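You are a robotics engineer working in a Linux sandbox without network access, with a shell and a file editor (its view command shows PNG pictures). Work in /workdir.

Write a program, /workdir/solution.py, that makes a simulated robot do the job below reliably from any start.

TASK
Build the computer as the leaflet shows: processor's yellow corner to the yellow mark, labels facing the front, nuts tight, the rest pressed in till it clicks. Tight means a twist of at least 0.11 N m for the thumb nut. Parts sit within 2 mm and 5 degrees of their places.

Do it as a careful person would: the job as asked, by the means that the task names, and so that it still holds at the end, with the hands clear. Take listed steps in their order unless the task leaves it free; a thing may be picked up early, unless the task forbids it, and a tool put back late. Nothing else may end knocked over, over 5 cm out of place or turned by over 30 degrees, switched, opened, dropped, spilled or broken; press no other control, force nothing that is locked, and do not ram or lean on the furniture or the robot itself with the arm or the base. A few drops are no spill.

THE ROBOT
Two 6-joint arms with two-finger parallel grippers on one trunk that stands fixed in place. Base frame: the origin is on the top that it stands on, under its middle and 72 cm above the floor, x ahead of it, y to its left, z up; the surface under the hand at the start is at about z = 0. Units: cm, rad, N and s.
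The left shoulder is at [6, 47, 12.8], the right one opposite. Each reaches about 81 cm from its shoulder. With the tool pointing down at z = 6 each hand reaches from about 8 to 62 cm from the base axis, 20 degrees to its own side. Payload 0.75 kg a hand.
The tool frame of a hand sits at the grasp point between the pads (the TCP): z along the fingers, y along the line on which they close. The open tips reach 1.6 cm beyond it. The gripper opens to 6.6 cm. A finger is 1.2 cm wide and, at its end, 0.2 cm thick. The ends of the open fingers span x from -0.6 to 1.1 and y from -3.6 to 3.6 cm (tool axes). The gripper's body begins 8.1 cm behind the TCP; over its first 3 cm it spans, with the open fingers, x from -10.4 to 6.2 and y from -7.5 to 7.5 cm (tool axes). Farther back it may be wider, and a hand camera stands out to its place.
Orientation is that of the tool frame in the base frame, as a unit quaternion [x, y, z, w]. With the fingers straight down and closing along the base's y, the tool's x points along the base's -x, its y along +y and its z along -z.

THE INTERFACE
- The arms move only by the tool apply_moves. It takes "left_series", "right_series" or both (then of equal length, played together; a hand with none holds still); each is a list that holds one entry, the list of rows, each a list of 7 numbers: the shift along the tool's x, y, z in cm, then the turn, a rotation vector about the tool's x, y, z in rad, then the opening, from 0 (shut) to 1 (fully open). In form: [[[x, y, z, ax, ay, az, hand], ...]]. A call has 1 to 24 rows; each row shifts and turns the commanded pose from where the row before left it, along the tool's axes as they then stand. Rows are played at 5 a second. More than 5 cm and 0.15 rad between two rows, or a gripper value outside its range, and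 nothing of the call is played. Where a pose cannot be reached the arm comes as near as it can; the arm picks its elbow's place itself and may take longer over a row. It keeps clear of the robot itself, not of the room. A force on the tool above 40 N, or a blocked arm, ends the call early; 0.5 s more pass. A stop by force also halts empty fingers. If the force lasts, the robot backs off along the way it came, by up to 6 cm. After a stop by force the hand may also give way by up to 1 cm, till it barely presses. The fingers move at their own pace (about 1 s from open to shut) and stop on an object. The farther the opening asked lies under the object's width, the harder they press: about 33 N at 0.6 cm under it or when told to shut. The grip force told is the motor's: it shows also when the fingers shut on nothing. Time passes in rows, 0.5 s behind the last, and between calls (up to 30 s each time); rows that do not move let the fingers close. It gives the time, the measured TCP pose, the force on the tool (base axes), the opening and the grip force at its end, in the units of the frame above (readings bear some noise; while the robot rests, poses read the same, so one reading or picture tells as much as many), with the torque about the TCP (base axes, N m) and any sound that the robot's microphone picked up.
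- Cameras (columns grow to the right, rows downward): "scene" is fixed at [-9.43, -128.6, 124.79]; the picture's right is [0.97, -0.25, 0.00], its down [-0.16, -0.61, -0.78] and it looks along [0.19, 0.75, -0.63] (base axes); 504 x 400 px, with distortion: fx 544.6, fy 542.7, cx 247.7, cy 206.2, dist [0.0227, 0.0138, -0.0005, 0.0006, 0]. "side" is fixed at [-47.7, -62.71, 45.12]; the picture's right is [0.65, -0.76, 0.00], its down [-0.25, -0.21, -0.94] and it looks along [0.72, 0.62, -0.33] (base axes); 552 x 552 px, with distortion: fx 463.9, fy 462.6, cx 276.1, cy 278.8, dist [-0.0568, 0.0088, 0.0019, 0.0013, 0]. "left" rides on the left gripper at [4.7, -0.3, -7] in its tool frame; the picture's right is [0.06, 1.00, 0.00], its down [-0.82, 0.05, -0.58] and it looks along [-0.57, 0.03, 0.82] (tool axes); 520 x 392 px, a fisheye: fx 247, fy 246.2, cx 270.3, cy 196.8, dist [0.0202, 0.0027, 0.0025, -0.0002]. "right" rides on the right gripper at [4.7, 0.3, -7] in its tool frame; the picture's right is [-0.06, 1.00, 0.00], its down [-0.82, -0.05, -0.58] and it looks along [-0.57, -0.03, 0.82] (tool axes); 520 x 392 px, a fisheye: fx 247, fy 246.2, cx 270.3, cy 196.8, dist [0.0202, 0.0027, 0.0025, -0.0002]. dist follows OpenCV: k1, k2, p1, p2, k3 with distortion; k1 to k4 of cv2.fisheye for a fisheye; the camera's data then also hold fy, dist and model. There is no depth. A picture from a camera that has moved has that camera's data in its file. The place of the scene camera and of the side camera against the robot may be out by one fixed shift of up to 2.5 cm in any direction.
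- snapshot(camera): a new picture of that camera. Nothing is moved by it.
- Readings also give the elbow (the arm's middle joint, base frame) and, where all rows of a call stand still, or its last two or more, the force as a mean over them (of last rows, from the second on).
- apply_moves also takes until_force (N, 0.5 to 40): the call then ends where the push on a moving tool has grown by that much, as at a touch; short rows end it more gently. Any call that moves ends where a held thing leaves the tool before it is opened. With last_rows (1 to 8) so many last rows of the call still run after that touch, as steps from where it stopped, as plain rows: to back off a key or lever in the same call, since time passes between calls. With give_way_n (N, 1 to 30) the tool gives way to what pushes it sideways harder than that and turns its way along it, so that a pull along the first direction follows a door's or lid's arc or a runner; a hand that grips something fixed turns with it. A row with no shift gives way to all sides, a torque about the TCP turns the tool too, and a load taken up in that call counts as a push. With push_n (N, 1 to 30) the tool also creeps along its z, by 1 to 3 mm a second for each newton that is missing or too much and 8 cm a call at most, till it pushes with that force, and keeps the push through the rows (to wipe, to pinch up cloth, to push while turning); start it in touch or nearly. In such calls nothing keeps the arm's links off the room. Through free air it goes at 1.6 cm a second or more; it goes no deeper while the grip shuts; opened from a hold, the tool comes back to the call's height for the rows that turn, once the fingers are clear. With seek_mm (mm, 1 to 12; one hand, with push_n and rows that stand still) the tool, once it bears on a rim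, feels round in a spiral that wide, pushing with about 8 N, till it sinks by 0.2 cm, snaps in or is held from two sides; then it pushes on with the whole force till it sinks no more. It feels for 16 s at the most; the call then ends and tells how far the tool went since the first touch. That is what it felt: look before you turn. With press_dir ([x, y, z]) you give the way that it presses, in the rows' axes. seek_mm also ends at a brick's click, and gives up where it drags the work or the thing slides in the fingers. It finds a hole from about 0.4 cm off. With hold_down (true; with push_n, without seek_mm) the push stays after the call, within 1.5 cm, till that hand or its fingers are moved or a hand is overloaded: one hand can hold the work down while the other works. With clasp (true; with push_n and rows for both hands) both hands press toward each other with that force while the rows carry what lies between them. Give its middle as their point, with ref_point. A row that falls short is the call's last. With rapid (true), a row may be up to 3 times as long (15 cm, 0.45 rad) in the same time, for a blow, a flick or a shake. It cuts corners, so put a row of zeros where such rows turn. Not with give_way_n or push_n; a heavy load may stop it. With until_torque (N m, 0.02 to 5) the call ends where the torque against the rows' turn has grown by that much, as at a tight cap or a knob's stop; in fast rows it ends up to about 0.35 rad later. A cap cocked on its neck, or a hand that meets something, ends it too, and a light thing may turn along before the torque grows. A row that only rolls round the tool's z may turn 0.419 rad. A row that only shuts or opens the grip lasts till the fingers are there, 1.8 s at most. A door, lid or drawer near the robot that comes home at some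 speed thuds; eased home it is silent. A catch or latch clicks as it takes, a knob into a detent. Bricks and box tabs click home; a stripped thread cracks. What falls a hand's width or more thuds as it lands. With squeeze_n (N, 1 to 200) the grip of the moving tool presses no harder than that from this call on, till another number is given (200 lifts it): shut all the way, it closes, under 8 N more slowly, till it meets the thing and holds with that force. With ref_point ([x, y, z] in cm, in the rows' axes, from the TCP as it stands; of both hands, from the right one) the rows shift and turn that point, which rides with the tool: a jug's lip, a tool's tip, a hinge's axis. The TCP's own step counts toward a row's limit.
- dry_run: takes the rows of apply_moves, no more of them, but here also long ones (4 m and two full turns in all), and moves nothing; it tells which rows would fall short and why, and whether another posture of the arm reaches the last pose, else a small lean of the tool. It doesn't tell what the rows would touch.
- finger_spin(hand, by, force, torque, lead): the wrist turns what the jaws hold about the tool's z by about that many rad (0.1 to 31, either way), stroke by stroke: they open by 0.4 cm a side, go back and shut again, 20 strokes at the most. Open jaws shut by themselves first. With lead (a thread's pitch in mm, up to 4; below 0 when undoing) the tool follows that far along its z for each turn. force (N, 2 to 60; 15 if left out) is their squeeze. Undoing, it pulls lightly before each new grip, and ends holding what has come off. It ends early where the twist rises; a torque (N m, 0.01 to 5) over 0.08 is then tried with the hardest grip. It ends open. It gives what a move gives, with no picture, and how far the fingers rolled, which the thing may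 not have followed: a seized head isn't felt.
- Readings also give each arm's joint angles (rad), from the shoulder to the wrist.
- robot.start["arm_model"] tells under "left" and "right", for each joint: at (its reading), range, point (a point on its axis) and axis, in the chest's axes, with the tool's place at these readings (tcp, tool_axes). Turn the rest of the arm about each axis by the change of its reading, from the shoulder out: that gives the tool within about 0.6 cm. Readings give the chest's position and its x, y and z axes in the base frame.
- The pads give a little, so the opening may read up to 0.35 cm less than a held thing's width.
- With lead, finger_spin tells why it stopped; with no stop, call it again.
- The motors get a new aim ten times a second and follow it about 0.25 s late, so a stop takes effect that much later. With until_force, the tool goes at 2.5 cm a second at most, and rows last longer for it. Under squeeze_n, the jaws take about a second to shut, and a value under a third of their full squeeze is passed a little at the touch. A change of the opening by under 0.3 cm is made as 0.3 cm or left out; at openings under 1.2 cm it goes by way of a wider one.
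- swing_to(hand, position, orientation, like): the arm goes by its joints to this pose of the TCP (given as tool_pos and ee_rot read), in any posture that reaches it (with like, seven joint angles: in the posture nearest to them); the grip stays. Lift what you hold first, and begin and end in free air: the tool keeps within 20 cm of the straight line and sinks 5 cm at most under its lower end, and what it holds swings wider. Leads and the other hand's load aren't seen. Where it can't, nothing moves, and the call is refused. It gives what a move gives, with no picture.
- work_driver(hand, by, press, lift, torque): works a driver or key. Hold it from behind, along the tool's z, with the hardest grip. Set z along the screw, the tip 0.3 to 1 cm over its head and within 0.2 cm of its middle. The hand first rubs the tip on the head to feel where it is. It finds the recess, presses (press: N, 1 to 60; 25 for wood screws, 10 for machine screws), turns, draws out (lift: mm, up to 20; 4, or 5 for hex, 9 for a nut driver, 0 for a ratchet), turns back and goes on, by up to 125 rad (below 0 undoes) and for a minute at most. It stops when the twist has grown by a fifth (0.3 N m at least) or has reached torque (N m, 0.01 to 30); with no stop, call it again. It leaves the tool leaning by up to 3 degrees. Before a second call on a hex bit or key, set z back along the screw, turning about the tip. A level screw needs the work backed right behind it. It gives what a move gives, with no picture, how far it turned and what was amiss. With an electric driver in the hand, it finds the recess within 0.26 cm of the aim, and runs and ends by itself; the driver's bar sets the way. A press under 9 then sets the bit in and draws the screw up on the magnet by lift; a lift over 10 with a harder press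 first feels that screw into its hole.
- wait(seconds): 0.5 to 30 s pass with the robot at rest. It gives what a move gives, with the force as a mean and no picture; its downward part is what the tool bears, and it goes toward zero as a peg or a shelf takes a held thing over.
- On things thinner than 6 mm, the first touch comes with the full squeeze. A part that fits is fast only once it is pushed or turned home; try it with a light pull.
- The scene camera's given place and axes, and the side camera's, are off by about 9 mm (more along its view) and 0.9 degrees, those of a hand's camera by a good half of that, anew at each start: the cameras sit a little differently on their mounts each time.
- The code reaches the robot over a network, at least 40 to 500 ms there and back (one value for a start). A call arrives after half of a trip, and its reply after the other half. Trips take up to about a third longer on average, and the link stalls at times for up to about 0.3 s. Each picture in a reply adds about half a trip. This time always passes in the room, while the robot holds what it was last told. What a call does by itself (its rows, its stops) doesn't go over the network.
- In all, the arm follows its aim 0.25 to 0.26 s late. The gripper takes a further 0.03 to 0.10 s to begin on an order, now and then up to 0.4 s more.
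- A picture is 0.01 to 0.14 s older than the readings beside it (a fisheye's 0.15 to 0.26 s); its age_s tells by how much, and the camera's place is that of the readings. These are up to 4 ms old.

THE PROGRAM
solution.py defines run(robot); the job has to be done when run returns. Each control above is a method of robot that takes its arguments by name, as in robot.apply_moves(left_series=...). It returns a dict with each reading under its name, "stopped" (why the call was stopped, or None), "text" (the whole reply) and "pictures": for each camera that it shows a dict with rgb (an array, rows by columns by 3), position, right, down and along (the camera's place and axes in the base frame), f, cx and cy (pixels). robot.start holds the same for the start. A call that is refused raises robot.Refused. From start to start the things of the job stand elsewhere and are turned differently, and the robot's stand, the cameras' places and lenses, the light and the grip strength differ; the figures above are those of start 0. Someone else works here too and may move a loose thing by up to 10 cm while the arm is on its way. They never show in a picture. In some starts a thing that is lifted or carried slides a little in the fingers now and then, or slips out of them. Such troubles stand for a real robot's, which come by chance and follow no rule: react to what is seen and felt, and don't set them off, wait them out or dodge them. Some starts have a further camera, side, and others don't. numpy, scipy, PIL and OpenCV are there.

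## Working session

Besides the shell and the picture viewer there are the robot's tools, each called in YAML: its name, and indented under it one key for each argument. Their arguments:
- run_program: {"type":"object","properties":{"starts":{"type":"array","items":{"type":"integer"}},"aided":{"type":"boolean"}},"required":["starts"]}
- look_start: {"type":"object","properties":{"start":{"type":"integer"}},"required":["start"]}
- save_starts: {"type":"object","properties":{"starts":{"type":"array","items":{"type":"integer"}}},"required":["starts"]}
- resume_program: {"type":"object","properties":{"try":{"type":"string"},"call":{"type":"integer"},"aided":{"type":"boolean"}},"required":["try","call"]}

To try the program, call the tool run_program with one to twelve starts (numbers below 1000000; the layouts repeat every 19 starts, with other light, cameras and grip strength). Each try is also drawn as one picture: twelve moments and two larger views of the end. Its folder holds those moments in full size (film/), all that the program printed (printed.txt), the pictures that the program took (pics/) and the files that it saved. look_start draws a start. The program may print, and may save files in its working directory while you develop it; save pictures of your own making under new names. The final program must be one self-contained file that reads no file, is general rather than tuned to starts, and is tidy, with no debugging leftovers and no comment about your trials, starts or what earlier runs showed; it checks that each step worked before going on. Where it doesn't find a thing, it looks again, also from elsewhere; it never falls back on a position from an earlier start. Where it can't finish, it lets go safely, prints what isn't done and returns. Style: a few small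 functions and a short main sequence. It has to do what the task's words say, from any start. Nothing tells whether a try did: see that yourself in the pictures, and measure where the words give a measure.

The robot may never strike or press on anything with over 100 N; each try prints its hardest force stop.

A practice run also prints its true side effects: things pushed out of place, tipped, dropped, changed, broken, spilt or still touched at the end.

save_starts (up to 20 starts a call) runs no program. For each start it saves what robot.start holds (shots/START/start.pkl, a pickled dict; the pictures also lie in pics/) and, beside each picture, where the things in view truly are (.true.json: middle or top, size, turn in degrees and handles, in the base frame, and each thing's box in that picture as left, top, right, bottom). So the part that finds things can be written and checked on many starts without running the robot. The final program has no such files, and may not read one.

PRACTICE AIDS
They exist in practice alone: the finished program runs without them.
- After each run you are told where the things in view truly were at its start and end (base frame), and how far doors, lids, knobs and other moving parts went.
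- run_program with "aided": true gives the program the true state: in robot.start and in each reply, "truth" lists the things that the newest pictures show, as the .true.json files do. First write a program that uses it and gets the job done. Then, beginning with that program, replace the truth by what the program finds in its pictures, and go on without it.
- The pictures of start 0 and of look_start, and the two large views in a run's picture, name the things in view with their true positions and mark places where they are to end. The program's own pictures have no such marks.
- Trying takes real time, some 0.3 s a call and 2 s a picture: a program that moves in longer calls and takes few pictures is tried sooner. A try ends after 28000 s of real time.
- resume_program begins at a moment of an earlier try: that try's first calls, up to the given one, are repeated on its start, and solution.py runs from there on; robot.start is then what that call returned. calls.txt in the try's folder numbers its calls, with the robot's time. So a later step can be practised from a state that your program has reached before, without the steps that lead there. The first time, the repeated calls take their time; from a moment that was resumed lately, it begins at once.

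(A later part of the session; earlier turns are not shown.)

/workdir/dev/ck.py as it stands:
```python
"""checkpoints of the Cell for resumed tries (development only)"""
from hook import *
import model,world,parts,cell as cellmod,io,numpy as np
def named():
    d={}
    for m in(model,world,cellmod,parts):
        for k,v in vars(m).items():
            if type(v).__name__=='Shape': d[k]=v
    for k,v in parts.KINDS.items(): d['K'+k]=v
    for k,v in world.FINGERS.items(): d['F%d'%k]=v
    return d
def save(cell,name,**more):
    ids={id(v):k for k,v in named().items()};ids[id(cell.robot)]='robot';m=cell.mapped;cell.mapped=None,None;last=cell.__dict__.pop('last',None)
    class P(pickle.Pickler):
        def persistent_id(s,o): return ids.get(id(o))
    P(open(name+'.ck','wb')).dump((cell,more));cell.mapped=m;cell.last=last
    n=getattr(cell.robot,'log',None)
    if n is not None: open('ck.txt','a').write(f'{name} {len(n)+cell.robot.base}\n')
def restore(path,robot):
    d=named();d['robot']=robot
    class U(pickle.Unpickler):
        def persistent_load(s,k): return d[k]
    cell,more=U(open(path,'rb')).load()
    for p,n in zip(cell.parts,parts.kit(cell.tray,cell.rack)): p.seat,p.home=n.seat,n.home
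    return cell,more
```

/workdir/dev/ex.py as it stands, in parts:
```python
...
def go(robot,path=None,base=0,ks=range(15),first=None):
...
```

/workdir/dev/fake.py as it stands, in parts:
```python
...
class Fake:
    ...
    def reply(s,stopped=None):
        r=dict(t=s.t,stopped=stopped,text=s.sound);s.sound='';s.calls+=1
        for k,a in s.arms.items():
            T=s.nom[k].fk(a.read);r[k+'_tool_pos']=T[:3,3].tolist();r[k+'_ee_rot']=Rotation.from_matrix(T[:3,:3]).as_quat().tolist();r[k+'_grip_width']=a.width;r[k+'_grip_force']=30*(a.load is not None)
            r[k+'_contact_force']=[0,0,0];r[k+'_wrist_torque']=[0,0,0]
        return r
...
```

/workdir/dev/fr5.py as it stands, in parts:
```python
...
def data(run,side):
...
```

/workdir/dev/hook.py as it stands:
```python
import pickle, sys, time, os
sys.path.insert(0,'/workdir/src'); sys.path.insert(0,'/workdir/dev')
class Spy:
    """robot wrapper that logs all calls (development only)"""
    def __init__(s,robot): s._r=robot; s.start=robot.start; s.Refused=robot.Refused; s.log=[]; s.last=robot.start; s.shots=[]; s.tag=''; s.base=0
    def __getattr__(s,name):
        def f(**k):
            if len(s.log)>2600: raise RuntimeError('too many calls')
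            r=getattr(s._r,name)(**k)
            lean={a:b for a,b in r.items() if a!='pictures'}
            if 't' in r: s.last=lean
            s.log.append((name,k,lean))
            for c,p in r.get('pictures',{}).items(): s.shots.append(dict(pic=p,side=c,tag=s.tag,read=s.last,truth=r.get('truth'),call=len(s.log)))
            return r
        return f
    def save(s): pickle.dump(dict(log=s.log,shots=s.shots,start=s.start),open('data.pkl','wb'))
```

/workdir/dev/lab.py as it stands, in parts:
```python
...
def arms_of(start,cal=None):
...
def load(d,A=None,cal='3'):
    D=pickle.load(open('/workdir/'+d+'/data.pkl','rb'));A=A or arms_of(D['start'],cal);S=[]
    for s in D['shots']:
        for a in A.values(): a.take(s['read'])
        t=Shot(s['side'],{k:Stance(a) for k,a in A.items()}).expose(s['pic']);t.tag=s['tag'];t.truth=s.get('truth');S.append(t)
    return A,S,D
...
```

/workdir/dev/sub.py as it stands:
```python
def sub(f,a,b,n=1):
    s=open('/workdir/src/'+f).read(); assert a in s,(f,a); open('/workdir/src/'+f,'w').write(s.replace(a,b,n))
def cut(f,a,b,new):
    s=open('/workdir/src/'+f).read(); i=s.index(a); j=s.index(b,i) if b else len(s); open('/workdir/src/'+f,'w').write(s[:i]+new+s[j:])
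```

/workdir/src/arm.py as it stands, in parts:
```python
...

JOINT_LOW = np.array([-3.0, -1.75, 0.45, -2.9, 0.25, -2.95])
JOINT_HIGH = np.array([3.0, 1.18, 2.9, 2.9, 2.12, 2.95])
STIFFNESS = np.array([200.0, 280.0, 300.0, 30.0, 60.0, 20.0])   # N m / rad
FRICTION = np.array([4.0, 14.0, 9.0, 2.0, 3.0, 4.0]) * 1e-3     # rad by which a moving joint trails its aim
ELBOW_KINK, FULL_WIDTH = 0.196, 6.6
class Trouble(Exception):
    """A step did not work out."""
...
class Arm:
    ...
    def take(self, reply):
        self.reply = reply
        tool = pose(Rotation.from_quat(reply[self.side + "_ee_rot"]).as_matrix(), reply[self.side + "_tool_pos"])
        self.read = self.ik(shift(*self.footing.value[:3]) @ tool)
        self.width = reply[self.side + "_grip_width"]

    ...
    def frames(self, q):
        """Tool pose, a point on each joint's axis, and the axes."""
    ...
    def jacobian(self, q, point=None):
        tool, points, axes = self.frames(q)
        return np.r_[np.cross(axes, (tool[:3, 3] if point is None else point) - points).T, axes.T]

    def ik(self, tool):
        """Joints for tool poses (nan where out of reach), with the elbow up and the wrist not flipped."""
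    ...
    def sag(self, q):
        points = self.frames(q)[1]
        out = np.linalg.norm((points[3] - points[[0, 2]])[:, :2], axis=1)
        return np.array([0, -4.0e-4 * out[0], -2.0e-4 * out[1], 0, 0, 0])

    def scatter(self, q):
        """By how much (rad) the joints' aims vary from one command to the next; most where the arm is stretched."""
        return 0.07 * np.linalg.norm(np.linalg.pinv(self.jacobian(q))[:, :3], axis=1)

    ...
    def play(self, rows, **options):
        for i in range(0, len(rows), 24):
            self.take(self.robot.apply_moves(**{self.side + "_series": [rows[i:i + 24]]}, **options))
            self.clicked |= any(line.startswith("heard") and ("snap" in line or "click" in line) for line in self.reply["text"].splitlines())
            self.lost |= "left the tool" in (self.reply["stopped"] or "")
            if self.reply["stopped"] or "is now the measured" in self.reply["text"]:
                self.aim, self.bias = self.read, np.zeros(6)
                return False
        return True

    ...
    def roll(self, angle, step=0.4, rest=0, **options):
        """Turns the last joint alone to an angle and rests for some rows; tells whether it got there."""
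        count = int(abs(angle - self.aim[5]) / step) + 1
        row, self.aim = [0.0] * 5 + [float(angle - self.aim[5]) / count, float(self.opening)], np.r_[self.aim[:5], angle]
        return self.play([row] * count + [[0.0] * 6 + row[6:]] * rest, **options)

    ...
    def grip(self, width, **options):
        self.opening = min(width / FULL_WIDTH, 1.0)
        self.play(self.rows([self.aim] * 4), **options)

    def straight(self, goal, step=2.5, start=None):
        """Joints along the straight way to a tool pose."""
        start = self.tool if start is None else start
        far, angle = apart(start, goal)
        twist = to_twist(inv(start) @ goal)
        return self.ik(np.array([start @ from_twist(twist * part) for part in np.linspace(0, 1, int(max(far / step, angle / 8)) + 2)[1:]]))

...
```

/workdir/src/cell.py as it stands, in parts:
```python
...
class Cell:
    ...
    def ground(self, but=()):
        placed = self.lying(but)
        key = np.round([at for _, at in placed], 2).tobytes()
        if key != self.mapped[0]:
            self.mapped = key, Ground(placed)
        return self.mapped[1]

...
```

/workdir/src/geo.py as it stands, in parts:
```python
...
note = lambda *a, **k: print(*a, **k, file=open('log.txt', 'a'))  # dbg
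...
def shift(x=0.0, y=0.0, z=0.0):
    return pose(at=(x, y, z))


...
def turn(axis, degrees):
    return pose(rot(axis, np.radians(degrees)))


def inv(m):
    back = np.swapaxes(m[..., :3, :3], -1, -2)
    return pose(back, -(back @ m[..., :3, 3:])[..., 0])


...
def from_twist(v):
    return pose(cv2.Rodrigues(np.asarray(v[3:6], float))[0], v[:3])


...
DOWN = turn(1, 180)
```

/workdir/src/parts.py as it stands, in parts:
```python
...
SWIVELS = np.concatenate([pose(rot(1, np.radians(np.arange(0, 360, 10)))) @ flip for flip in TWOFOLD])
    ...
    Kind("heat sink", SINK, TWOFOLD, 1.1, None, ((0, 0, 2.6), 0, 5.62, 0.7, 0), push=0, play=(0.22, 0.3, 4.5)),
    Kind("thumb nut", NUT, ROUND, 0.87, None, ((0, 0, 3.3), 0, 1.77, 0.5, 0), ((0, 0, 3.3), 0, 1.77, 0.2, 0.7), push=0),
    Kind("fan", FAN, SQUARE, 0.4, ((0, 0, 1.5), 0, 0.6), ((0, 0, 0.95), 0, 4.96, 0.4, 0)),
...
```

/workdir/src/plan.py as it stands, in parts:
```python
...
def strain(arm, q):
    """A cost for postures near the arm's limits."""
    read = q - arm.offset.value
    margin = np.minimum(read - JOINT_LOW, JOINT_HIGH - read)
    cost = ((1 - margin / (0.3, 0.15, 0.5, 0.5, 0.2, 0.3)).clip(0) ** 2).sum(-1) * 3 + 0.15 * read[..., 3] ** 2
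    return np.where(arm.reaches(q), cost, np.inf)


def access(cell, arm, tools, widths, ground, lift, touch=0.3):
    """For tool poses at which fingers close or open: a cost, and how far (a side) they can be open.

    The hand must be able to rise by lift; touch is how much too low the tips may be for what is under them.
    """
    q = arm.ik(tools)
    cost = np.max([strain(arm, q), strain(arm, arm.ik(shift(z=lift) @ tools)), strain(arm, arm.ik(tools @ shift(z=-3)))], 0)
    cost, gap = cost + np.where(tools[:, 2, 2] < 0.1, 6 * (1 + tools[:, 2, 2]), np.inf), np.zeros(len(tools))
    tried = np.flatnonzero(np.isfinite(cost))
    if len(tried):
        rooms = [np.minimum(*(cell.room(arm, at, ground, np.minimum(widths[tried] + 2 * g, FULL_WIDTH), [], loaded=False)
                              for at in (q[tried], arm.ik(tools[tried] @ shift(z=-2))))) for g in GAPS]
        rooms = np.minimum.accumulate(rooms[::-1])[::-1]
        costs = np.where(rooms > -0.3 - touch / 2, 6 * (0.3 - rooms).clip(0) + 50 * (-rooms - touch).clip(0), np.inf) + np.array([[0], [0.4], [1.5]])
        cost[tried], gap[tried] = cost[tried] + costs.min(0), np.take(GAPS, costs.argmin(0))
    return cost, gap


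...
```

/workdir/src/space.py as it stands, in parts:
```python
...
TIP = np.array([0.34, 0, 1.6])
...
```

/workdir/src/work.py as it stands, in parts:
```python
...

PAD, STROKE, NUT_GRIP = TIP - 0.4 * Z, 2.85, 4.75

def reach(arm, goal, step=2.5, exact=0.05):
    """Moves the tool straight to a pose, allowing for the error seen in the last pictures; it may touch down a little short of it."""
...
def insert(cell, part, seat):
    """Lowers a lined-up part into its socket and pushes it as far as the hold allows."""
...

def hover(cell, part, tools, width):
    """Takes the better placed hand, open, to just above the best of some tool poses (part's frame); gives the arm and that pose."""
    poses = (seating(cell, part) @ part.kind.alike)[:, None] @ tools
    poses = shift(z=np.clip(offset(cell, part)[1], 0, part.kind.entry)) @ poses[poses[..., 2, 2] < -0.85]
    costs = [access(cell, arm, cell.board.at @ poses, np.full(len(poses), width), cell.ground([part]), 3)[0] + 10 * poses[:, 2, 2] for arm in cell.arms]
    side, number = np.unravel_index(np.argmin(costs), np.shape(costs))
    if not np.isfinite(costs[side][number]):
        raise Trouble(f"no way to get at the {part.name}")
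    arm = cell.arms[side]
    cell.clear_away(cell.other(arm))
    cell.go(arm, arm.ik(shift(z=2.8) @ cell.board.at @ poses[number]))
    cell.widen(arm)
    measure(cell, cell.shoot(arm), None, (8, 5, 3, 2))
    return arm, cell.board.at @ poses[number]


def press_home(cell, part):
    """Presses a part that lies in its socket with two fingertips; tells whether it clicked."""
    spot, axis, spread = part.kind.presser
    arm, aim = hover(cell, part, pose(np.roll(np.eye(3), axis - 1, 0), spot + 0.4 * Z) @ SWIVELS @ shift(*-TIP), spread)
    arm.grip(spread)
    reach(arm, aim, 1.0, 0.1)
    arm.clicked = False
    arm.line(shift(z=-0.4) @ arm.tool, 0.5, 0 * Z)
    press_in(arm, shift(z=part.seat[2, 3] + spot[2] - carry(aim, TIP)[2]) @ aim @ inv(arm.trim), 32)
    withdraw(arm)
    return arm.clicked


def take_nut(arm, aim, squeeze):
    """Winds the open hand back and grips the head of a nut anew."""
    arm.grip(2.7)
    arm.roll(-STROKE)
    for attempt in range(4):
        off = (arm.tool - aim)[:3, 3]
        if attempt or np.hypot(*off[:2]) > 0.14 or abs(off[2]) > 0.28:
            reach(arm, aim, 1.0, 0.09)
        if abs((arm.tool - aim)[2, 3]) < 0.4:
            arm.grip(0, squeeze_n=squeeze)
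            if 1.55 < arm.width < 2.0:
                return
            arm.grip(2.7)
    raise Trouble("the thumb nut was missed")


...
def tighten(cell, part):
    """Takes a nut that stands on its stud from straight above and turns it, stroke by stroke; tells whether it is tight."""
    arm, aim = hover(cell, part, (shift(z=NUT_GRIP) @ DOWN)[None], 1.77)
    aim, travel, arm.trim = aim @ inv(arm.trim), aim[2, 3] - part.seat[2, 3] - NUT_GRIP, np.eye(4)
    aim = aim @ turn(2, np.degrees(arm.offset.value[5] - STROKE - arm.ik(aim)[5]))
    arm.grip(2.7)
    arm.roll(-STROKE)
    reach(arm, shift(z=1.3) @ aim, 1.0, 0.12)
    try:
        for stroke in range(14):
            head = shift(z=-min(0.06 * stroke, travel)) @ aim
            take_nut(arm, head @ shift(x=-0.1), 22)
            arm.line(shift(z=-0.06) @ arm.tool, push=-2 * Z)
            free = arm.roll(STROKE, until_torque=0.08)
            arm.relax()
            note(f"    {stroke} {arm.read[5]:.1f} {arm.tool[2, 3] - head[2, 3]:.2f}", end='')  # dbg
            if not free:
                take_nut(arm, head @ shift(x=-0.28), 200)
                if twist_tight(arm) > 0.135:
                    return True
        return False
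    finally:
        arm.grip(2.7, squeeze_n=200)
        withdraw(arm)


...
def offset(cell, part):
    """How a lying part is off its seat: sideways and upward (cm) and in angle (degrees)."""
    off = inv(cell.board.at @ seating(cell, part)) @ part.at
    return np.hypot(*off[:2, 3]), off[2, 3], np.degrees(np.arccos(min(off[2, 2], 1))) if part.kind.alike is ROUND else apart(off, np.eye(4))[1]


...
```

```bash
cd /workdir/dev; cat > t14.py <<'E'
from lab import *
np.set_printoptions(linewidth=250,suppress=True,precision=2)
D=pickle.load(open('/workdir/runs/'+sys.argv[1]+'/data.pkl','rb'));a,b=map(int,sys.argv[2:4]);s=sys.argv[4]
for i in range(a,b):
    n,k,r=D['log'][i-1]
    if 't' not in r: continue
    rows=np.array(k.get(s+'_series',[[[0]*7]])[0]);J=np.array(r[s+'_joint angles'])
    print(i,len(rows),rows.sum(0)[[0,1,2,5]],''.join(a[0] for a in k if 'series' not in a),np.array(r[s+'_tool_pos']),(J[[1,3,5]]*1e3).round().astype(int),np.array(r[s+'_contact_force']).round().astype(int),r[s+'_wrist_torque'][2],r[s+'_grip_width'],(r['stopped'] or '')[14:60])
E
python t14.py 044_start21 556 615 left
```

```text
556 2 [-0.18  0.09  0.64  0.  ]  [38.23  0.17  8.57] [ 892  628 1632] [ 4 -4 10] -0.03 1.68 
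557 15 [0.  0.  0.  5.7] u [38.22  0.17  8.45] [ 892  632 1628] [-2  2  6] 0.03 1.68 
558 2 [ 0.17 -0.05 -1.03 -0.01]  [38.22  0.18  8.46] [ 895  625 1635] [ 11 -16   4] -0.02 1.68 
559 3 [0. 0. 0. 0.]  [38.23  0.19  8.46] [ 895  625 1634] [ 1 -1  0] -0.03 2.67 
560 15 [ 0.    0.    0.   -5.69]  [38.24  0.23  8.35] [ 895  628 1634] [ 1 -2 -1] 0.0 2.67 
561 3 [0. 0. 0. 0.] s [38.24  0.25  8.36] [ 897  627 1635] [-14  20  -4] -0.01 1.68 
562 2 [-0.2  -0.02  0.6  -0.01]  [38.24  0.24  8.35] [ 894  634 1628] [ 15 -22   8] 0.0 1.68 
563 15 [0.  0.  0.  5.7] u [38.2   0.22  8.3 ] [ 899  625 1637] [ 2 -3  1] 0.05 1.68 
564 2 [ 0.11  0.09 -0.46 -0.01]  [38.21  0.22  8.31] [ 901  620 1641] [ 5 -6  0] 0.0 1.68 
565 3 [0. 0. 0. 0.]  [38.17  0.28  8.31] [ 901  620 1642] [-4  6 -4] 0.0 2.67 
566 15 [ 0.    0.    0.   -5.69]  [38.1   0.28  7.96] [ 901  632 1635] [  6 -10  -1] -0.01 2.67 
567 2 [-0.04 -0.14 -0.65 -0.01]  [38.21  0.37  8.14] [ 881  663 1609] [ 16 -24   2] -0.02 2.67 
568 2 [ 0.4   0.29 -0.57  0.01]  [38.15  0.22  8.43] [ 880  656 1613] [ 2 -3 -5] 0.0 2.67 
569 3 [0. 0. 0. 0.] s [38.3   0.01  9.03] [ 876  644 1611] [ 16 -21   4] -0.02 1.65 
570 2 [-0.12  0.02  0.24 -0.  ]  [38.3   0.01  9.03] [ 874  646 1609] [ 16 -22   5] -0.06 1.65 
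571 15 [0.  0.  0.  5.7] u [38.4   0.07  8.96] [ 871  653 1604] [ 1 -1  0] -0.01 1.65 
572 2 [ 0.17 -0.23  0.26 -0.01]  [38.4   0.07  8.95] [ 871  653 1604] [-4  6 -1] 0.02 1.65 
573 3 [0. 0. 0. 0.]  [38.37  0.14  9.07] [ 871  649 1611] [-9 14 -5] 0.03 2.67 
574 15 [ 0.    0.    0.   -5.69]  [38.45  0.    9.23] [ 871  646 1606] [  8 -12   4] 0.01 2.67 
575 2 [-0.3   0.26  1.5  -0.  ]  [38.22  0.18  8.46] [ 878  658 1606] [-7 10 -1] -0.04 2.67 
576 3 [0. 0. 0. 0.] s [38.2   0.3   8.26] [ 883  656 1613] [-6 11  1] -0.03 1.68 
577 2 [-0.19 -0.02  0.59 -0.  ]  [38.2   0.29  8.25] [ 880  663 1607] [-10  14   1] -0.02 1.68 
578 15 [0.   0.   0.   5.71] u [38.21  0.15  8.18] [ 887  651 1611] [  9 -11   5] -0.13 1.68  12 (left hand): the torque grew by the amount
579 2 [-0.08  0.18 -1.48  0.  ]  [38.21  0.17  8.19] [ 883  656 1607] [ 4 -6 -8] -0.06 1.68 
580 3 [0. 0. 0. 0.]  [38.23  0.16  8.33] [ 881  656 1607] [  9 -15  -1] -0.02 2.67 
581 11 [ 0.    0.    0.   -4.29]  [38.31  0.03  9.18] [ 871  649 1607] [  9 -12   1] -0.01 2.67 
582 2 [-0.29 -0.16 -0.72 -0.  ]  [38.14  0.34  9.25] [ 836  712 1573] [ 16 -25   2] 0.03 2.67 
583 2 [-0.06 -0.06  1.01  0.01]  [38.21  0.27  9.76] [ 845  677 1599] [-14  20  -3] 0.0 2.67 
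584 2 [ 0.22  0.25 -1.86 -0.01]  [38.26  0.21 10.27] [ 826  696 1581] [ 19 -24   2] -0.03 2.67 
585 3 [0. 0. 0. 0.] s [38.25  0.22 10.29] [ 826  696 1581] [ 16 -24   2] -0.02 2.67 
586 4 [ 0.08  0.11 -3.48 -0.  ]  [38.15  0.4  14.04] [ 819  583 1686] [-4  7 -6] 0.01 2.67 
587 24 [-0.14 -0.07  1.88  2.81]  [38.29  0.26 13.33] [ 860  527 1719] [ 5 -6  5] 0.02 2.67 
588 12 [-0.04  0.02  0.73  1.17]  [38.24  0.24 12.54] [ 890  499 1742] [-14  20  -5] -0.01 2.67 
589 3 [0. 0. 0. 0.]  [38.23  0.25 11.61] [ 894  525 1723] [ 13 -18   4] -0.03 6.57 
590 1 [0 0 0 0] s [38.23  0.25 11.62] [ 892  525 1723] [ 12 -17   3] -0.02 6.57 
592 3 [0. 0. 0. 0.]  [38.25  0.29 11.68] [ 890  525 1724] [-5  7 -4] -0.03 2.67 
593 10 [ 0.    0.    0.   -3.98]  [38.25  0.15 12.11] [ 892  510 1728] [  9 -12   4] 0.02 2.67 
594 4 [-0.13  0.13  0.9   0.02]  [38.12  0.29 10.27] [ 873  611 1660] [ 10 -14   0] -0.01 2.67 
595 2 [ 0.05 -0.15  0.94 -0.01]  [38.08  0.26 10.1 ] [ 873  616 1655] [-1  0 -1] -0.02 2.67 
596 2 [-0.09 -0.08  0.28 -0.  ]  [38.06  0.29 10.46] [ 873  600 1669] [-14  21  -4] 0.02 2.67 
597 2 [ 0.13 -0.01  0.26  0.  ]  [38.34  0.19 10.24] [ 881  593 1662] [-8 11 -1] 0.02 2.67 
598 2 [-0.08  0.15  0.14  0.  ]  [38.23  0.15 10.21] [ 881  593 1663] [ 3 -2  4] 0.01 2.67 
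599 3 [0. 0. 0. 0.]  [38.22  0.16 10.18] [ 881  593 1663] [ 1 -1  2] -0.02 2.67 
600 1 [ 0.    0.    0.   -0.01]  [38.13  0.27 10.02] [ 888  586 1676] [-14  21  -4] -0.01 2.67 
601 3 [-0.18  0.02  0.37  0.02]  [38.09  0.31  8.17] [ 892  642 1627] [ 18 -25   2] 0.02 2.67 
602 2 [ 0.03 -0.3  -0.5  -0.01]  [38.08  0.3   8.58] [ 874  661 1613] [  7 -10  -3] 0.04 2.67 
603 2 [ 0.05 -0.16  1.   -0.01]  [38.15  0.22  8.51] [ 874  663 1606] [ 11 -16   4] -0.04 2.67 
604 3 [0. 0. 0. 0.] s [38.21  0.28  8.76] [ 874  656 1614] [-9 14  0] -0.04 1.68 
605 2 [-0.31 -0.02  0.73 -0.  ]  [38.21  0.27  8.76] [ 874  654 1614] [ 10 -14   8] -0.05 1.68 
606 15 [0.   0.   0.   5.69] u [38.2   0.39  8.66] [ 876  654 1621] [-16  22  -2] -0.01 1.68  2 (left hand): the torque grew by the amount 
607 2 [ 0.18 -0.01 -1.47  0.  ]  [38.21  0.39  8.67] [ 873  660 1616] [ 17 -25   1] -0.07 1.68 
608 3 [0. 0. 0. 0.]  [38.32  0.21  9.07] [ 866  663 1604] [ 17 -26   2] -0.01 2.67 
609 1 [ 0.    0.    0.   -0.07]  [38.31  0.26  9.57] [ 864  649 1620] [-6  7 -5] -0.01 2.67 
610 2 [-0.07  0.19 -0.58  0.01]  [38.19  0.32  9.65] [ 843  684 1593] [ 18 -25   3] -0.01 2.67 
611 2 [ 0.01 -0.08  0.94  0.01]  [38.22  0.33  9.99] [ 841  677 1602] [-12  16  -4] 0.02 2.67 
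612 2 [ 0.11 -0.06 -1.68 -0.01]  [38.26  0.22 10.47] [ 829  684 1593] [ 17 -24   3] -0.04 2.67 
613 3 [0. 0. 0. 0.] s [38.25  0.22 10.5 ] [ 827  686 1592] [ 17 -23   2] -0.06 2.67 
614 4 [ 0.11  0.1  -3.51  0.  ]  [38.25  0.32 15.35] [ 820  536 1714] [-14  20  -7] -0.03 2.67 
```

```bash
cd /workdir/dev; cat k2.py; cat t12.py; python - <<'E'
import pickle
L=pickle.load(open('/workdir/runs/044_start21/data.pkl','rb'))['log']
for i in (577,581,582,583,584): print(L[i][2]['left_contact_force'],L[i][2]['left_wrist_torque'])
print(L[577][2]['text'])
E
```

```text
from lab import *
from work import *
import ck
np.set_printoptions(linewidth=250,suppress=True,precision=2)
cell,more=ck.restore(f'/workdir/runs/042_start5/let4.ck',None);D=pickle.load(open(f'/workdir/runs/042_start5/data.pkl','rb'));arm=cell.arms[1]
for i in range(2350,2375):
    n,k,r=D['log'][i];arm.take(r);print(i+1,(arm.read*1e3).round(),np.array(r['right_joint angles'])*1e3,r['right_tool_pos'],r['right_ee_rot'],r['right_elbow'])
print(r['text'])
print(D['start']['arm_model']['right'])
for arm in cell.arms:
  A=[];B=[]
  for n,k,r in D['log']:
    if 't' in r: arm.take(r);A.append(arm.read);B.append(r[arm.side+'_joint angles'])
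  A,B=np.array(A),np.array(B)[:,[0,1,3,4,5,6]];m=np.isfinite(A).all(1)&(A[:,2]>1)&(A[:,4]>.5)
  for j in range(6):
    c=np.polyfit(B[m,j],A[m,j],1);print(arm.side,j,c*(1,1e3),(A[m,j]-np.polyval(c,B[m,j])).std()*1e3)
from lab import *
from work import *
import ck
np.set_printoptions(linewidth=250,suppress=True,precision=2)
run,ckn,side,b=sys.argv[1:5];BASE=int(os.environ.get("B",0))
cell,more=ck.restore(f'/workdir/runs/{run}/{ckn}.ck',None);D=pickle.load(open(f'/workdir/runs/{run}/data.pkl','rb'));arm=[x for x in cell.arms if x.side==side][0]
a=[int(l.split()[1]) for l in open(f'/workdir/runs/{run}/ck.txt') if l.split()[0]==ckn][0]
print('bias',arm.bias*1e3,'offset',arm.offset.value,'shoulder',arm.shoulder)
cmd=arm.fk(arm.aim)
for i in range(a-BASE,int(b)-BASE):
    n,k,r=D['log'][i]
    if n=='apply_moves' and side+'_series' in k:
        arm.take(r)
        for row in k[side+'_series'][0]: cmd=cmd@from_twist(row[:6])
        if r['stopped'] or 'now the meas' in r['text']: cmd=arm.fk(arm.read)
        q=arm.ik(cmd)
        print(f"{i+1+BASE} {len(k[side+'_series'][0])} tip {carry(arm.tool,TIP)} lag {((q-arm.read-arm.sag(arm.read))*1e3).round()} q {(arm.read*1e3).round()} {np.round(r[side+'_contact_force'])} w{r[side+'_grip_width']} {'STOP' if r['stopped'] else ''}{'RESET' if 'now the meas' in r['text'] else ''}")
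[8.7, -10.7, 4.6] [0.17, 0.22, -0.13]
[16.4, -24.7, 2.3] [0.25, 0.09, 0.03]
[-14.3, 20.2, -3.4] [-0.21, -0.06, 0.0]
[19.1, -24.3, 1.6] [0.25, 0.13, -0.03]
[16.5, -24.1, 1.7] [0.23, 0.14, -0.02]
t: 1131.8
left_tool_pos: [38.21, 0.15, 8.18]
left_ee_rot: [0.931, 0.364, -0.018, 0.0]
left_contact_force: [8.7, -10.7, 4.6]
left_wrist_torque: [0.17, 0.22, -0.13]
left_grip_width: 1.68
left_grip_force: 18.8
left_joint angles: [0.956, 0.887, 0.0, 0.651, 0.035, 1.611, -1.44]
left_elbow: [21.61, 24.9, 27.09]
right_tool_pos: [25.82, -40.87, 23.86]
right_ee_rot: [-0.406, 0.914, -0.003, -0.013]
right_contact_force: [0.1, 0.7, -0.1]
right_wrist_torque: [0.02, 0.01, -0.01]
right_grip_width: 6.6
right_grip_force: 0.1
right_joint angles: [0.309, -0.485, 0.0, 1.998, -0.01, 1.653, -0.529]
right_elbow: [-2.31, -49.69, 42.11]
left joints allow a turn about the tool's z of: [1.571, -4.363]
chest position: [0.01, 0.02, 12.77]
chest axes: [[1.0, 0.0, 0.0], [0.0, 1.0, 0.0], [0.0, 0.0, 1.0]]
stopped in row 12 (left hand): the torque grew by the amount asked; the commanded pose is now the measured one
```

```bash
cd /workdir/dev; cat > k3.py <<'E'
from lab import *
from work import *
np.set_printoptions(linewidth=250,suppress=True,precision=2)
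rows_=[]
for run in ('044_start20','044_start21','041_start14','041_start5'):
  D=pickle.load(open(f'/workdir/runs/{run}/data.pkl','rb'))
  for side,arm in arms_of(D['start'],None).items():
    cmd=arm.tool;out=[]
    for n,k,r in D['log']:
        if n=='apply_moves' and side+'_series' in k:
            arm.take(r)
            for row in k[side+'_series'][0]: cmd=cmd@from_twist(row[:6])
            if r['stopped'] or 'now the meas' in r['text']: break
            q=arm.read;lag=arm.ik(cmd)-q
            tool,pts,ax=arm.frames(q);F=np.array(r[side+'_contact_force']);T=np.array(r[side+'_wrist_torque'])
            out.append(np.r_[q,lag,arm.sag(q),-arm.jacobian(q).T@np.r_[F/100,T],-arm.jacobian(q,pts[3]).T@np.r_[F/100,T],F,T])
    rows_.append(np.array(out));A=rows_[-1];m=(A[:,2]>.9)&np.isfinite(A).all(1)
    print(run,side,len(A),end=' ')
    for j in range(6):
        y=(A[:,6+j]-A[:,12+j])[m];s=''
        for o in(18,24):
            c=np.polyfit(A[m,o+j],y,1);s+=f" K{1/c[0]:.0f} b{c[1]*1e3:.0f} r{(y-np.polyval(c,A[m,o+j])).std()*1e3:.1f}"
        print(f'| j{j+1} sd{y.std()*1e3:.1f}',s,end='') if j in(1,2,4) else 0
    print()
pickle.dump(rows_,open('/workdir/tmp/k3.pkl','wb'))
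E
python k3.py
```

```text
044_start20 left 87 | j2 sd10.8  K328 b18 r9.5 K214 b17 r4.1| j3 sd7.2  K491 b5 r5.0 K220 b4 r4.5| j5 sd5.2  K65197 b-2 r5.2 K76 b-1 r4.3
044_start20 right 171 | j2 sd12.4  K345 b13 r11.5 K191 b14 r4.7| j3 sd8.2  K451 b5 r5.4 K220 b5 r5.8| j5 sd6.5  K14271 b-0 r6.5 K71 b-0 r5.1
044_start21 left 173 | j2 sd12.2  K276 b17 r10.4 K192 b17 r5.2| j3 sd9.6  K497 b3 r7.8 K220 b3 r7.2| j5 sd6.8  K1261 b1 r6.7 K67 b2 r5.7
044_start21 right 217 | j2 sd11.9  K275 b15 r10.1 K207 b15 r5.4| j3 sd8.5  K498 b5 r7.0 K254 b5 r7.1| j5 sd6.0  K38233 b-1 r6.0 K101 b-1 r5.4
041_start14 left 164 | j2 sd15.8  K244 b14 r10.1 K210 b14 r5.3| j3 sd10.0  K366 b5 r6.0 K222 b4 r4.9| j5 sd5.7  K6714 b-2 r5.7 K110 b-1 r5.0
041_start14 right 128 | j2 sd13.4  K291 b12 r10.2 K234 b12 r4.5| j3 sd8.5  K476 b5 r5.7 K257 b5 r5.3| j5 sd5.3  K-5083 b-1 r5.3 K115 b-1 r4.7
041_start5 left 225 | j2 sd17.8  K222 b16 r11.3 K212 b17 r7.4| j3 sd8.7  K430 b2 r6.1 K295 b2 r5.8| j5 sd5.9  K8163 b-1 r5.9 K128 b-0 r5.4
041_start5 right 131 | j2 sd14.3  K270 b9 r10.5 K229 b9 r5.0| j3 sd9.3  K434 b11 r6.3 K242 b11 r6.2| j5 sd5.4  K-3532 b-9 r5.4 K124 b-8 r5.0
```

```bash
cd /workdir/dev; cat > e.py <<'E'
from sub import *
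sub('arm.py','[-3.0, -1.75, 0.45,','[-3.0, -1.75, 0.4,')
sub('plan.py','(0.3, 0.15, 0.5, 0.5, 0.2, 0.3)','(0.3, 0.15, 0.7, 0.5, 0.2, 0.3)')
sub('arm.py','''    def scatter(self, q):''','''    def effort(self):
        """By how much (rad) the joints' aims lead them, gravity aside, as told by the force that is reckoned at the wrist."""
        return -self.jacobian(self.read, self.frames(self.read)[1][3])[:3].T @ self.reply[self.side + "_contact_force"] / 100 / STIFFNESS

    def scatter(self, q):''')
sub('arm.py','self.aim, self.bias = self.read, np.zeros(6)','self.aim, self.bias = self.read + self.sag(self.read) + self.effort(), np.zeros(6)')
cut('arm.py','''        self.opening = min(width / FULL_WIDTH, 1.0)''','''    def straight''','''        """Moves the fingers, with the aim eased so that friction keeps the arm still meanwhile."""
        aims = [self.aim] + [self.aim - 0.8 * self.lean * FRICTION] * 3
        self.aim, self.lean, self.opening = aims[-1], 0.2 * self.lean, min(width / FULL_WIDTH, 1.0)
        self.play(self.rows(aims), **options)

''')
sub('plan.py','strain(arm, arm.ik(tools @ shift(z=-3)))','strain(arm, arm.ik(tools @ shift(z=-min(lift, 3))))')
sub('plan.py','arm.ik(tools[tried] @ shift(z=-2))','arm.ik(tools[tried] @ shift(z=-1.6))')
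sub('parts.py','0.2, 0.7), push=0)','0.2, 0.7), push=8)')
sub('work.py','def hover(cell, part, tools, width):','def hover(cell, part, tools, width, rise):')
sub('work.py','cell.ground([part]), 3)[0] + 10','cell.ground([part]), rise)[0] + 10')
sub('work.py','arm.ik(shift(z=2.8) @ cell.board.at @ poses[number])','arm.ik(shift(z=rise) @ cell.board.at @ poses[number])')
sub('work.py','@ SWIVELS @ shift(*-TIP), spread)','@ SWIVELS @ shift(*-TIP), spread, 2.8)')
cut('work.py','''    for attempt in range(4):
        off = (arm.tool - aim)''','''    raise Trouble("the thumb nut was missed")''','''    for attempt in range(4):
        off = (arm.tool - aim)[:3, 3]
        if attempt or np.hypot(*off[:2]) > 0.16 or abs(off[2]) > 0.35:
            reach(arm, aim, 1.0, 0.09)
        arm.grip(0, squeeze_n=squeeze)
        if 1.55 < arm.width < 2.0 and abs((arm.tool - aim)[2, 3]) < 0.5:
            return
        arm.grip(2.7)
''')
cut('work.py','''    arm, aim = hover(cell, part, (shift(z=NUT_GRIP)''','''    try:
        for stroke''','''    leans = np.concatenate([turn(1, lean)[None] for lean in (0, LEAN)])
    arm, aim = hover(cell, part, shift(z=NUT_GRIP) @ leans @ DOWN @ shift(z=-TIP[2]), 1.77, 1.9)
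    aim, travel, arm.trim = aim @ inv(arm.trim), aim[2, 3] - part.seat[2, 3] - NUT_GRIP - TIP[2], np.eye(4)
    aim = aim @ turn(2, np.degrees(arm.offset.value[5] - STROKE - arm.ik(aim)[5]))
    arm.grip(2.7)
    arm.roll(-STROKE)
    reach(arm, shift(z=1.4) @ aim, 1.0, 0.14)
    note('    lean', np.degrees(np.arccos(-aim[2, 2])).round(1), 'j3', arm.ik(aim)[2].round(2))  # dbg
''')
sub('work.py','PAD, STROKE, NUT_GRIP = TIP - 0.4 * Z, 2.85, 4.75','PAD, STROKE, NUT_GRIP, LEAN = TIP - 0.4 * Z, 2.85, 3.15, 3')
E
python e.py; cd ..; grep -n "def hover" -A16 src/work.py;  cat > solution.py <<'E'
import sys; sys.path.insert(0,'/workdir/dev')
from ex import *
def run(robot): go(robot,ks=[2,3,4,5,6,7,8])
E
python -c "import solution"
```

```text
272:def hover(cell, part, tools, width, rise):
273-    """Takes the better placed hand, open, to just above the best of some tool poses (part's frame); gives the arm and that pose."""
274-    poses = (seating(cell, part) @ part.kind.alike)[:, None] @ tools
275-    poses = shift(z=np.clip(offset(cell, part)[1], 0, part.kind.entry)) @ poses[poses[..., 2, 2] < -0.85]
276-    costs = [access(cell, arm, cell.board.at @ poses, np.full(len(poses), width), cell.ground([part]), rise)[0] + 10 * poses[:, 2, 2] for arm in cell.arms]
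277-    side, number = np.unravel_index(np.argmin(costs), np.shape(costs))
278-    if not np.isfinite(costs[side][number]):
279-        raise Trouble(f"no way to get at the {part.name}")
280-    arm = cell.arms[side]
281-    cell.clear_away(cell.other(arm))
282-    cell.go(arm, arm.ik(shift(z=rise) @ cell.board.at @ poses[number]))
283-    cell.widen(arm)
284-    measure(cell, cell.shoot(arm), None, (8, 5, 3, 2))
285-    return arm, cell.board.at @ poses[number]
286-
287-
288-def press_home(cell, part):
```

```bash
cd /workdir; cat > solution.py <<'E'
import sys; sys.path.insert(0,'/workdir/dev')
from ex import *
def run(robot): go(robot)
E
cat > dev/lg.sh <<'E'
#!/bin/bash
# usage: lg.sh run [from-pattern]
grep -v "carrier\|refined\|merits\|^@\|    held" /workdir/runs/$1/log.txt | sed -n "/${2:-.}/,\$p" | sed 's/  */ /g' | cut -c1-${3:-200}
E
chmod +x dev/lg.sh
```

```text
(no output)
```

run_program:
  starts: [22,23]

```text
start 22: the program ran to its end; ended at 2446 s after 1486 calls; force stops 0; side effects: none; picture: runs/046_start22/film.png
truly, at the start (base frame, cm): processor middle [27.3, -19.5, 1.5], turned -10.0 degrees; heat sink middle [8.0, -21.2, 1.7], turned 41.0 degrees; thumb nut middle [33.3, -17.5, 2.6], turned -90.0 degrees; thumb nut middle [33.3, -21.0, 2.6], turned -90.0 degrees; thumb nut middle [33.3, -24.5, 2.6], turned -90.0 degrees; thumb nut middle [33.3, -28.0, 2.6], turned -90.0 degrees; cooling fan middle [58.5, -23.3, 0.8], turned 94.0 degrees; memory stick middle [30.5, 35.3, 2.3], turned -19.0 degrees; memory stick middle [29.1, 31.0, 2.3], turned -19.0 degrees; graphics card middle [33.7, 44.9, 4.1], turned -109.0 degrees; network card middle [26.8, 42.2, 1.0], turned -51.0 degrees; disk drive middle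 [37.3, -32.0, 5.6], turned -90.0 degrees; disk drive middle [41.9, -32.0, 5.6], turned -90.0 degrees; coin cell middle [27.2, -24.3, 1.5], turned -90.0 degrees; beeper middle [22.6, -38.6, 0.6], turned 93.0 degrees; mainboard frame middle [33.8, 4.0, 2.5], turned -90.0 degrees
truly, at the end (base frame, cm): processor middle [35.4, 4.5, 2.5], turned -91.0 degrees; heat sink middle [35.4, 4.5, 4.4], turned -91.0 degrees; thumb nut middle [38.4, 9.1, 5.3], turned 53.0 degrees; thumb nut middle [32.3, -0.2, 5.3], turned -70.0 degrees; thumb nut middle [32.4, 9.2, 5.3], turned 45.0 degrees; thumb nut middle [38.3, -0.3, 5.3], turned -34.0 degrees; cooling fan middle [35.4, 4.5, 6.5], turned 179.0 degrees; memory stick middle [25.7, 5.0, 3.9], turned -91.0 degrees; memory stick middle [28.0, 4.9, 3.9], turned -91.0 degrees; graphics card middle [35.7, 14.2, 5.9], turned -91.0 degrees; network card middle [39.5, 18.0, 5.5], turned -91.0 degrees; disk drive middle [29.4, -7.2, 6.6], turned -91.0 degrees; disk drive middle [37.4, -7.3, 6.6], turned -91.0 degrees; coin cell middle [27.1, 16.5, 2.4], turned 165.0 degrees; beeper middle [25.7, 13.6, 2.6], turned 92.0 degrees; card holder middle [31.5, 37.9, 1.3], turned -109.0 degrees
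unseen []
heat sink: trying again, as the heat sink did not go in
fan: trying again, as the fan has slid in the fingers
real 1219

start 23: the program ran to its end; ended at 2304 s after 1374 calls; force stops 0; side effects: none; picture: runs/046_start23/film.png
truly, at the start (base frame, cm): processor middle [25.0, -20.4, 1.5], turned -7.0 degrees; heat sink middle [28.4, -40.3, 1.8], turned -95.0 degrees; thumb nut middle [30.9, -18.0, 2.6], turned -87.0 degrees; thumb nut middle [31.1, -21.5, 2.6], turned -87.0 degrees; thumb nut middle [31.3, -25.0, 2.6], turned -87.0 degrees; thumb nut middle [31.5, -28.5, 2.6], turned -87.0 degrees; cooling fan middle [12.4, -19.4, 0.8], turned -57.0 degrees; memory stick middle [25.0, 35.6, 2.3], turned -23.0 degrees; memory stick middle [23.3, 31.4, 2.3], turned -23.0 degrees; graphics card middle [29.0, 44.9, 4.1], turned -113.0 degrees; network card middle [38.0, 36.5, 0.6], turned 26.0 degrees; disk drive middle [35.7, -32.3, 5.6], turned -87.0 degrees; disk drive middle [40.3, -32.0, 5.6], turned -87.0 degrees; coin cell middle [25.2, -25.2, 1.5], turned -87.0 degrees; beeper middle [49.1, -34.6, 0.6], turned 21.0 degrees; mainboard frame middle [33.8, 4.0, 2.5], turned -90.0 degrees
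truly, at the end (base frame, cm): processor middle [35.5, 4.6, 2.5], turned -90.0 degrees; heat sink middle [35.4, 4.7, 4.4], turned -90.0 degrees; thumb nut middle [38.5, 9.3, 5.3], turned 115.0 degrees; thumb nut middle [32.5, -0.1, 5.3], turned -62.0 degrees; thumb nut middle [32.5, 9.3, 5.3], turned 40.0 degrees; thumb nut middle [38.5, -0.1, 5.3], turned 5.0 degrees; cooling fan middle [35.4, 4.7, 6.5], turned 90.0 degrees; memory stick middle [28.1, 5.0, 3.9], turned -90.0 degrees; memory stick middle [25.9, 5.0, 3.9], turned -90.0 degrees; graphics card middle [35.7, 14.4, 5.9], turned -90.0 degrees; network card middle [39.5, 18.2, 5.5], turned -90.0 degrees; disk drive middle [29.7, -7.1, 6.6], turned -90.0 degrees; disk drive middle [37.7, -7.1, 6.6], turned -90.0 degrees; coin cell middle [27.1, 16.6, 2.4], turned 73.0 degrees; beeper middle [25.7, 13.6, 2.6], turned -145.0 degrees; card holder middle [26.0, 38.0, 1.3], turned -113.0 degrees
unseen []
real 1133
```

```bash
cd /workdir; dev/lg.sh 046_start22 . 190; ls runs/046_start22 | grep -v "\.ck"
```

```text
beeper r 0.9 tilt 10 relay
beeper l 1.8 tilt 10 
 lined 2 [ 0. -0.05 0.01] [-0.3 0. 0. ]
 entered [-0.01 -0.06 0.11] 0N [-0.02 -0.05 0.11] 4N [-0.01 -0.05 0.1 ] 8N [ 0. -0.07 0.08] 12N [ 0.02 -0.08 -0.01] CLICK 
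coin cell r 2.8 tilt 10 relay
coin cell l 6.8 tilt 10 
 lined 2 [-0. -0.02 -0.03] [-0.1 0.1 -0. ]
 entered [ 0. -0.08 0.33]
 0N [0.01 0.02 0.21] 4N [0.02 0.01 0.18] 8N [-0.03 0.01 0.11] CLICK 
processor r 0.6 tilt 10 
 lined 1 [-0.01 0.01 0.04] [ 0.5 -0.5 -0.1]
 entered [0.07 0.16 0.46] 0N [0.13 0.16 0.7 ] 4N [0.07 0.07 0.57] 4N [0.09 0.06 0.42] 4N [ 0.05 -0.02 0.11] 4N [ 0.01 -0.02 -0.02] 4N [ 0.02 0.01 -0.02] 
 seen [ 0.1 -0.02 0.63]
heat sink r 0.8 tilt 20 
 lined 2 [ 0.01 -0. 0.03] [-0.1 0. 0.3]
 entered [-0.03 -0.01 0.84] 0N [0.01 0.08 0.85] 
!! the heat sink did not go in [None, None]
heat sink r 0.4 tilt 20 
 lined 1 [-0.02 0.01 -0.02] [-0.2 -0.4 0. ]
 entered [-0.11 -0.11 0.77] 0N [0.08 0.09 0.85] 
 seen [0.09 0.04 3.1 ]
thumb nut r 0.3 tilt 10 
 slid? False 11 31 26 44 [-0. -0.05 -0.01 -0.14 0. 0. ]
 lined 5 [0.08 0.18 0.28] [ 0.5 -0.4 0.1]
 entered [-0.1 -0.12 0.78] 0N [-0.08 -0.03 0.58] 0N [-0.05 0.04 0.42] 0N [-0.05 0.06 0.41] 4N [-0.06 0.05 0.41] 8N [-0.06 0.05 0.4 ] 
 lean 3.0 j3 0.8
 0 2.8 -0.07 1 2.9 -0.08 2 2.9 -0.01 3 2.9 -0.16 4 2.8 -0.08 5 2.9 -0.18 6 0.9 0.01 twists [0. 0.11 0.15 0.12 0.12 0.16 0.15 0.16 0.15 0.13 0.12] 1.64
thumb nut r 1.1 tilt 20 
 lined 3 [0.02 0.02 0.18] [0.3 0.1 0.4]
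 entered [-0.06 -0.03 0.42] 0N [-0.07 -0.04 0.41] 4N [-0.07 -0.04 0.4 ] 8N [-0.07 -0.03 0.41] 
 lean 0.1 j3 1.45
 0 2.8 -0.16 1 2.8 -0.14 2 2.8 -0.15 3 2.8 -0.13 4 2.9 -0.06 5 2.8 -0.07 6 1.0 -0.06 twists [0. 0.09 0.13 0.13 0.16 0.12 0.17 0.12 0.22 0.21] 1.64
thumb nut r 0.1 tilt 0 
 lined 2 [0.05 0.01 0.17] [ 0.8 -0.2 -0. ]
 entered [-0.08 -0.02 0.36] 0N [-0.08 -0.01 0.35] 4N [-0.08 -0. 0.34] 8N [-0.09 -0. 0.34] 
 lean 3.0 j3 1.1
 0 2.8 0.12 1 2.8 0.07 2 2.8 0.08 3 2.8 0.00 4 2.8 0.05 5 2.8 0.09 6 1.3 0.18 twists [0. 0.17 0.15 0.11 0.16 0.09 0.07 0.12 0.15 0.16 0.13] 1.64
thumb nut r 0.0 tilt 0 relay
thumb nut l 0.0 tilt 0 
 lined 1 [ 0.03 0.02 -0.02] [ 0. -0.1 0.1]
 entered [0.02 0.05 0.42] 0N [0.02 0.03 0.42] 4N [0.02 0.03 0.42] 8N [0.02 0.02 0.41] 
 lean 0.0 j3 1.24
 0 2.8 -0.17 1 2.8 -0.19 2 2.8 -0.18 3 2.8 -0.04 4 2.8 0.01 5 2.8 0.03 6 2.3 0.07 twists [0. 0.11 0.18 0.19 0.23 0.22] 1.64
fan r 1.6 tilt 10 
 slid? False 14 112 49 89 [ 0.01 0.19 -0.61 -0.03 -0. 0.01]
!! the fan has slid in the fingers [None, None]
fan r 0.4 tilt 14 
 lined 1 [ 0.02 0.04 -0.1 ] [ 0.1 -0.1 0.4]
 entered [0.05 0.05 0.17] 0N [0.04 0.03 0.17] 4N [0.02 0.05 0.15] 8N [0.02 0.06 0.11] 12N [0.02 0.07 0.07] 16N [ 0.04 0.08 -0.03] CLICK 
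memory stick l 0.0 tilt 0 
 lined 1 [ 0.05 -0.03 0.06] [-0.3 0.2 0.1]
 entered [-0.01 0. 0.88] 0N [ 0.01 -0.01 0.8 ] 4N [-0.01 0.01 0.54] 4N [-0.01 -0.01 0.42] 4N [-0.01 -0.01 0.41] 8N [-0.02 -0.01 0.34] 12N [-0. -0.01 -0.05] CLICK 
memory stick l 0.5 tilt 0 
 lined 2 [ 0.01 0.05 -0.08] [0.1 0.2 0.1]
 entered [0.1 0.02 1.03] 0N [0.11 0.04 0.94] 4N [0.09 0.05 0.88] 8N [0.05 0.04 0.63] 8N [0.06 0.02 0.53] 12N [0.06 0.04 0.48] 16N [0.06 0.03 0.44] 20N [ 0.03 -0.03 0.36] 24N [ 0.02 -0.03 0.3
network card lrl 20.1 tilt 10 
 lined 3 [-0.02 -0.06 -0.04] [ 0. -0. -0.]
 entered [-0.05 -0.03 0.46] 0N [-0.07 -0.04 0.32] 0N [-0.07 0.01 0.23] 4N [-0.06 0.01 0.22] 8N [-0.04 -0.07 0.21] 12N [-0.04 -0.02 0.11] CLICK 
graphics card l 0.0 tilt 0 
 lined 2 [ 0.04 0.04 -0.07] [0.3 0.4 0.1]
 entered [-0.04 -0. 0.5 ] 0N [-0.04 -0.01 0.46] 4N [-0.01 -0.02 0.15] 4N [-0.01 -0.02 0.14] 8N [-0. -0.02 0.13] 12N [ 0.01 -0.04 0.04] CLICK 
drive r 0.0 tilt 0 
 lined 3 [ 0.06 -0.04 -0.01] [-0.2 -0.3 -0.4]
 entered [ 0.06 -0.05 1.8 ] 0N [0.04 0.02 1.82] 4N [ 0. -0.01 1.22] 4N [-0.02 0.02 0.75] 4N [-0.01 -0.03 0.48] 4N [-0.03 -0.06 0.23] 4N [ 0.04 -0.04 0.17] 8N [ 0.05 -0.02 0.14] 12N [ 0.06 -0
drive r 0.0 tilt 0 
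 lined 5 [ 0.07 -0. -0.14] [ 0.7 -0.7 0.2]
 entered [-0.06 0.05 1.95] 0N [-0.05 0.06 1.95] 4N [-0.09 -0.05 1.69] 4N [-0.06 -0.06 1.22] 4N [-0.12 -0.05 0.83] 4N [-0.1 -0.04 0.46] 4N [-0.1 -0.07 0.19] 4N [-0.07 -0.02 0.09] 4N [-0.08 -0
calls.txt
ck.txt
data.pkl
film
film.png
log.txt
pics
printed.txt
solution.py
```

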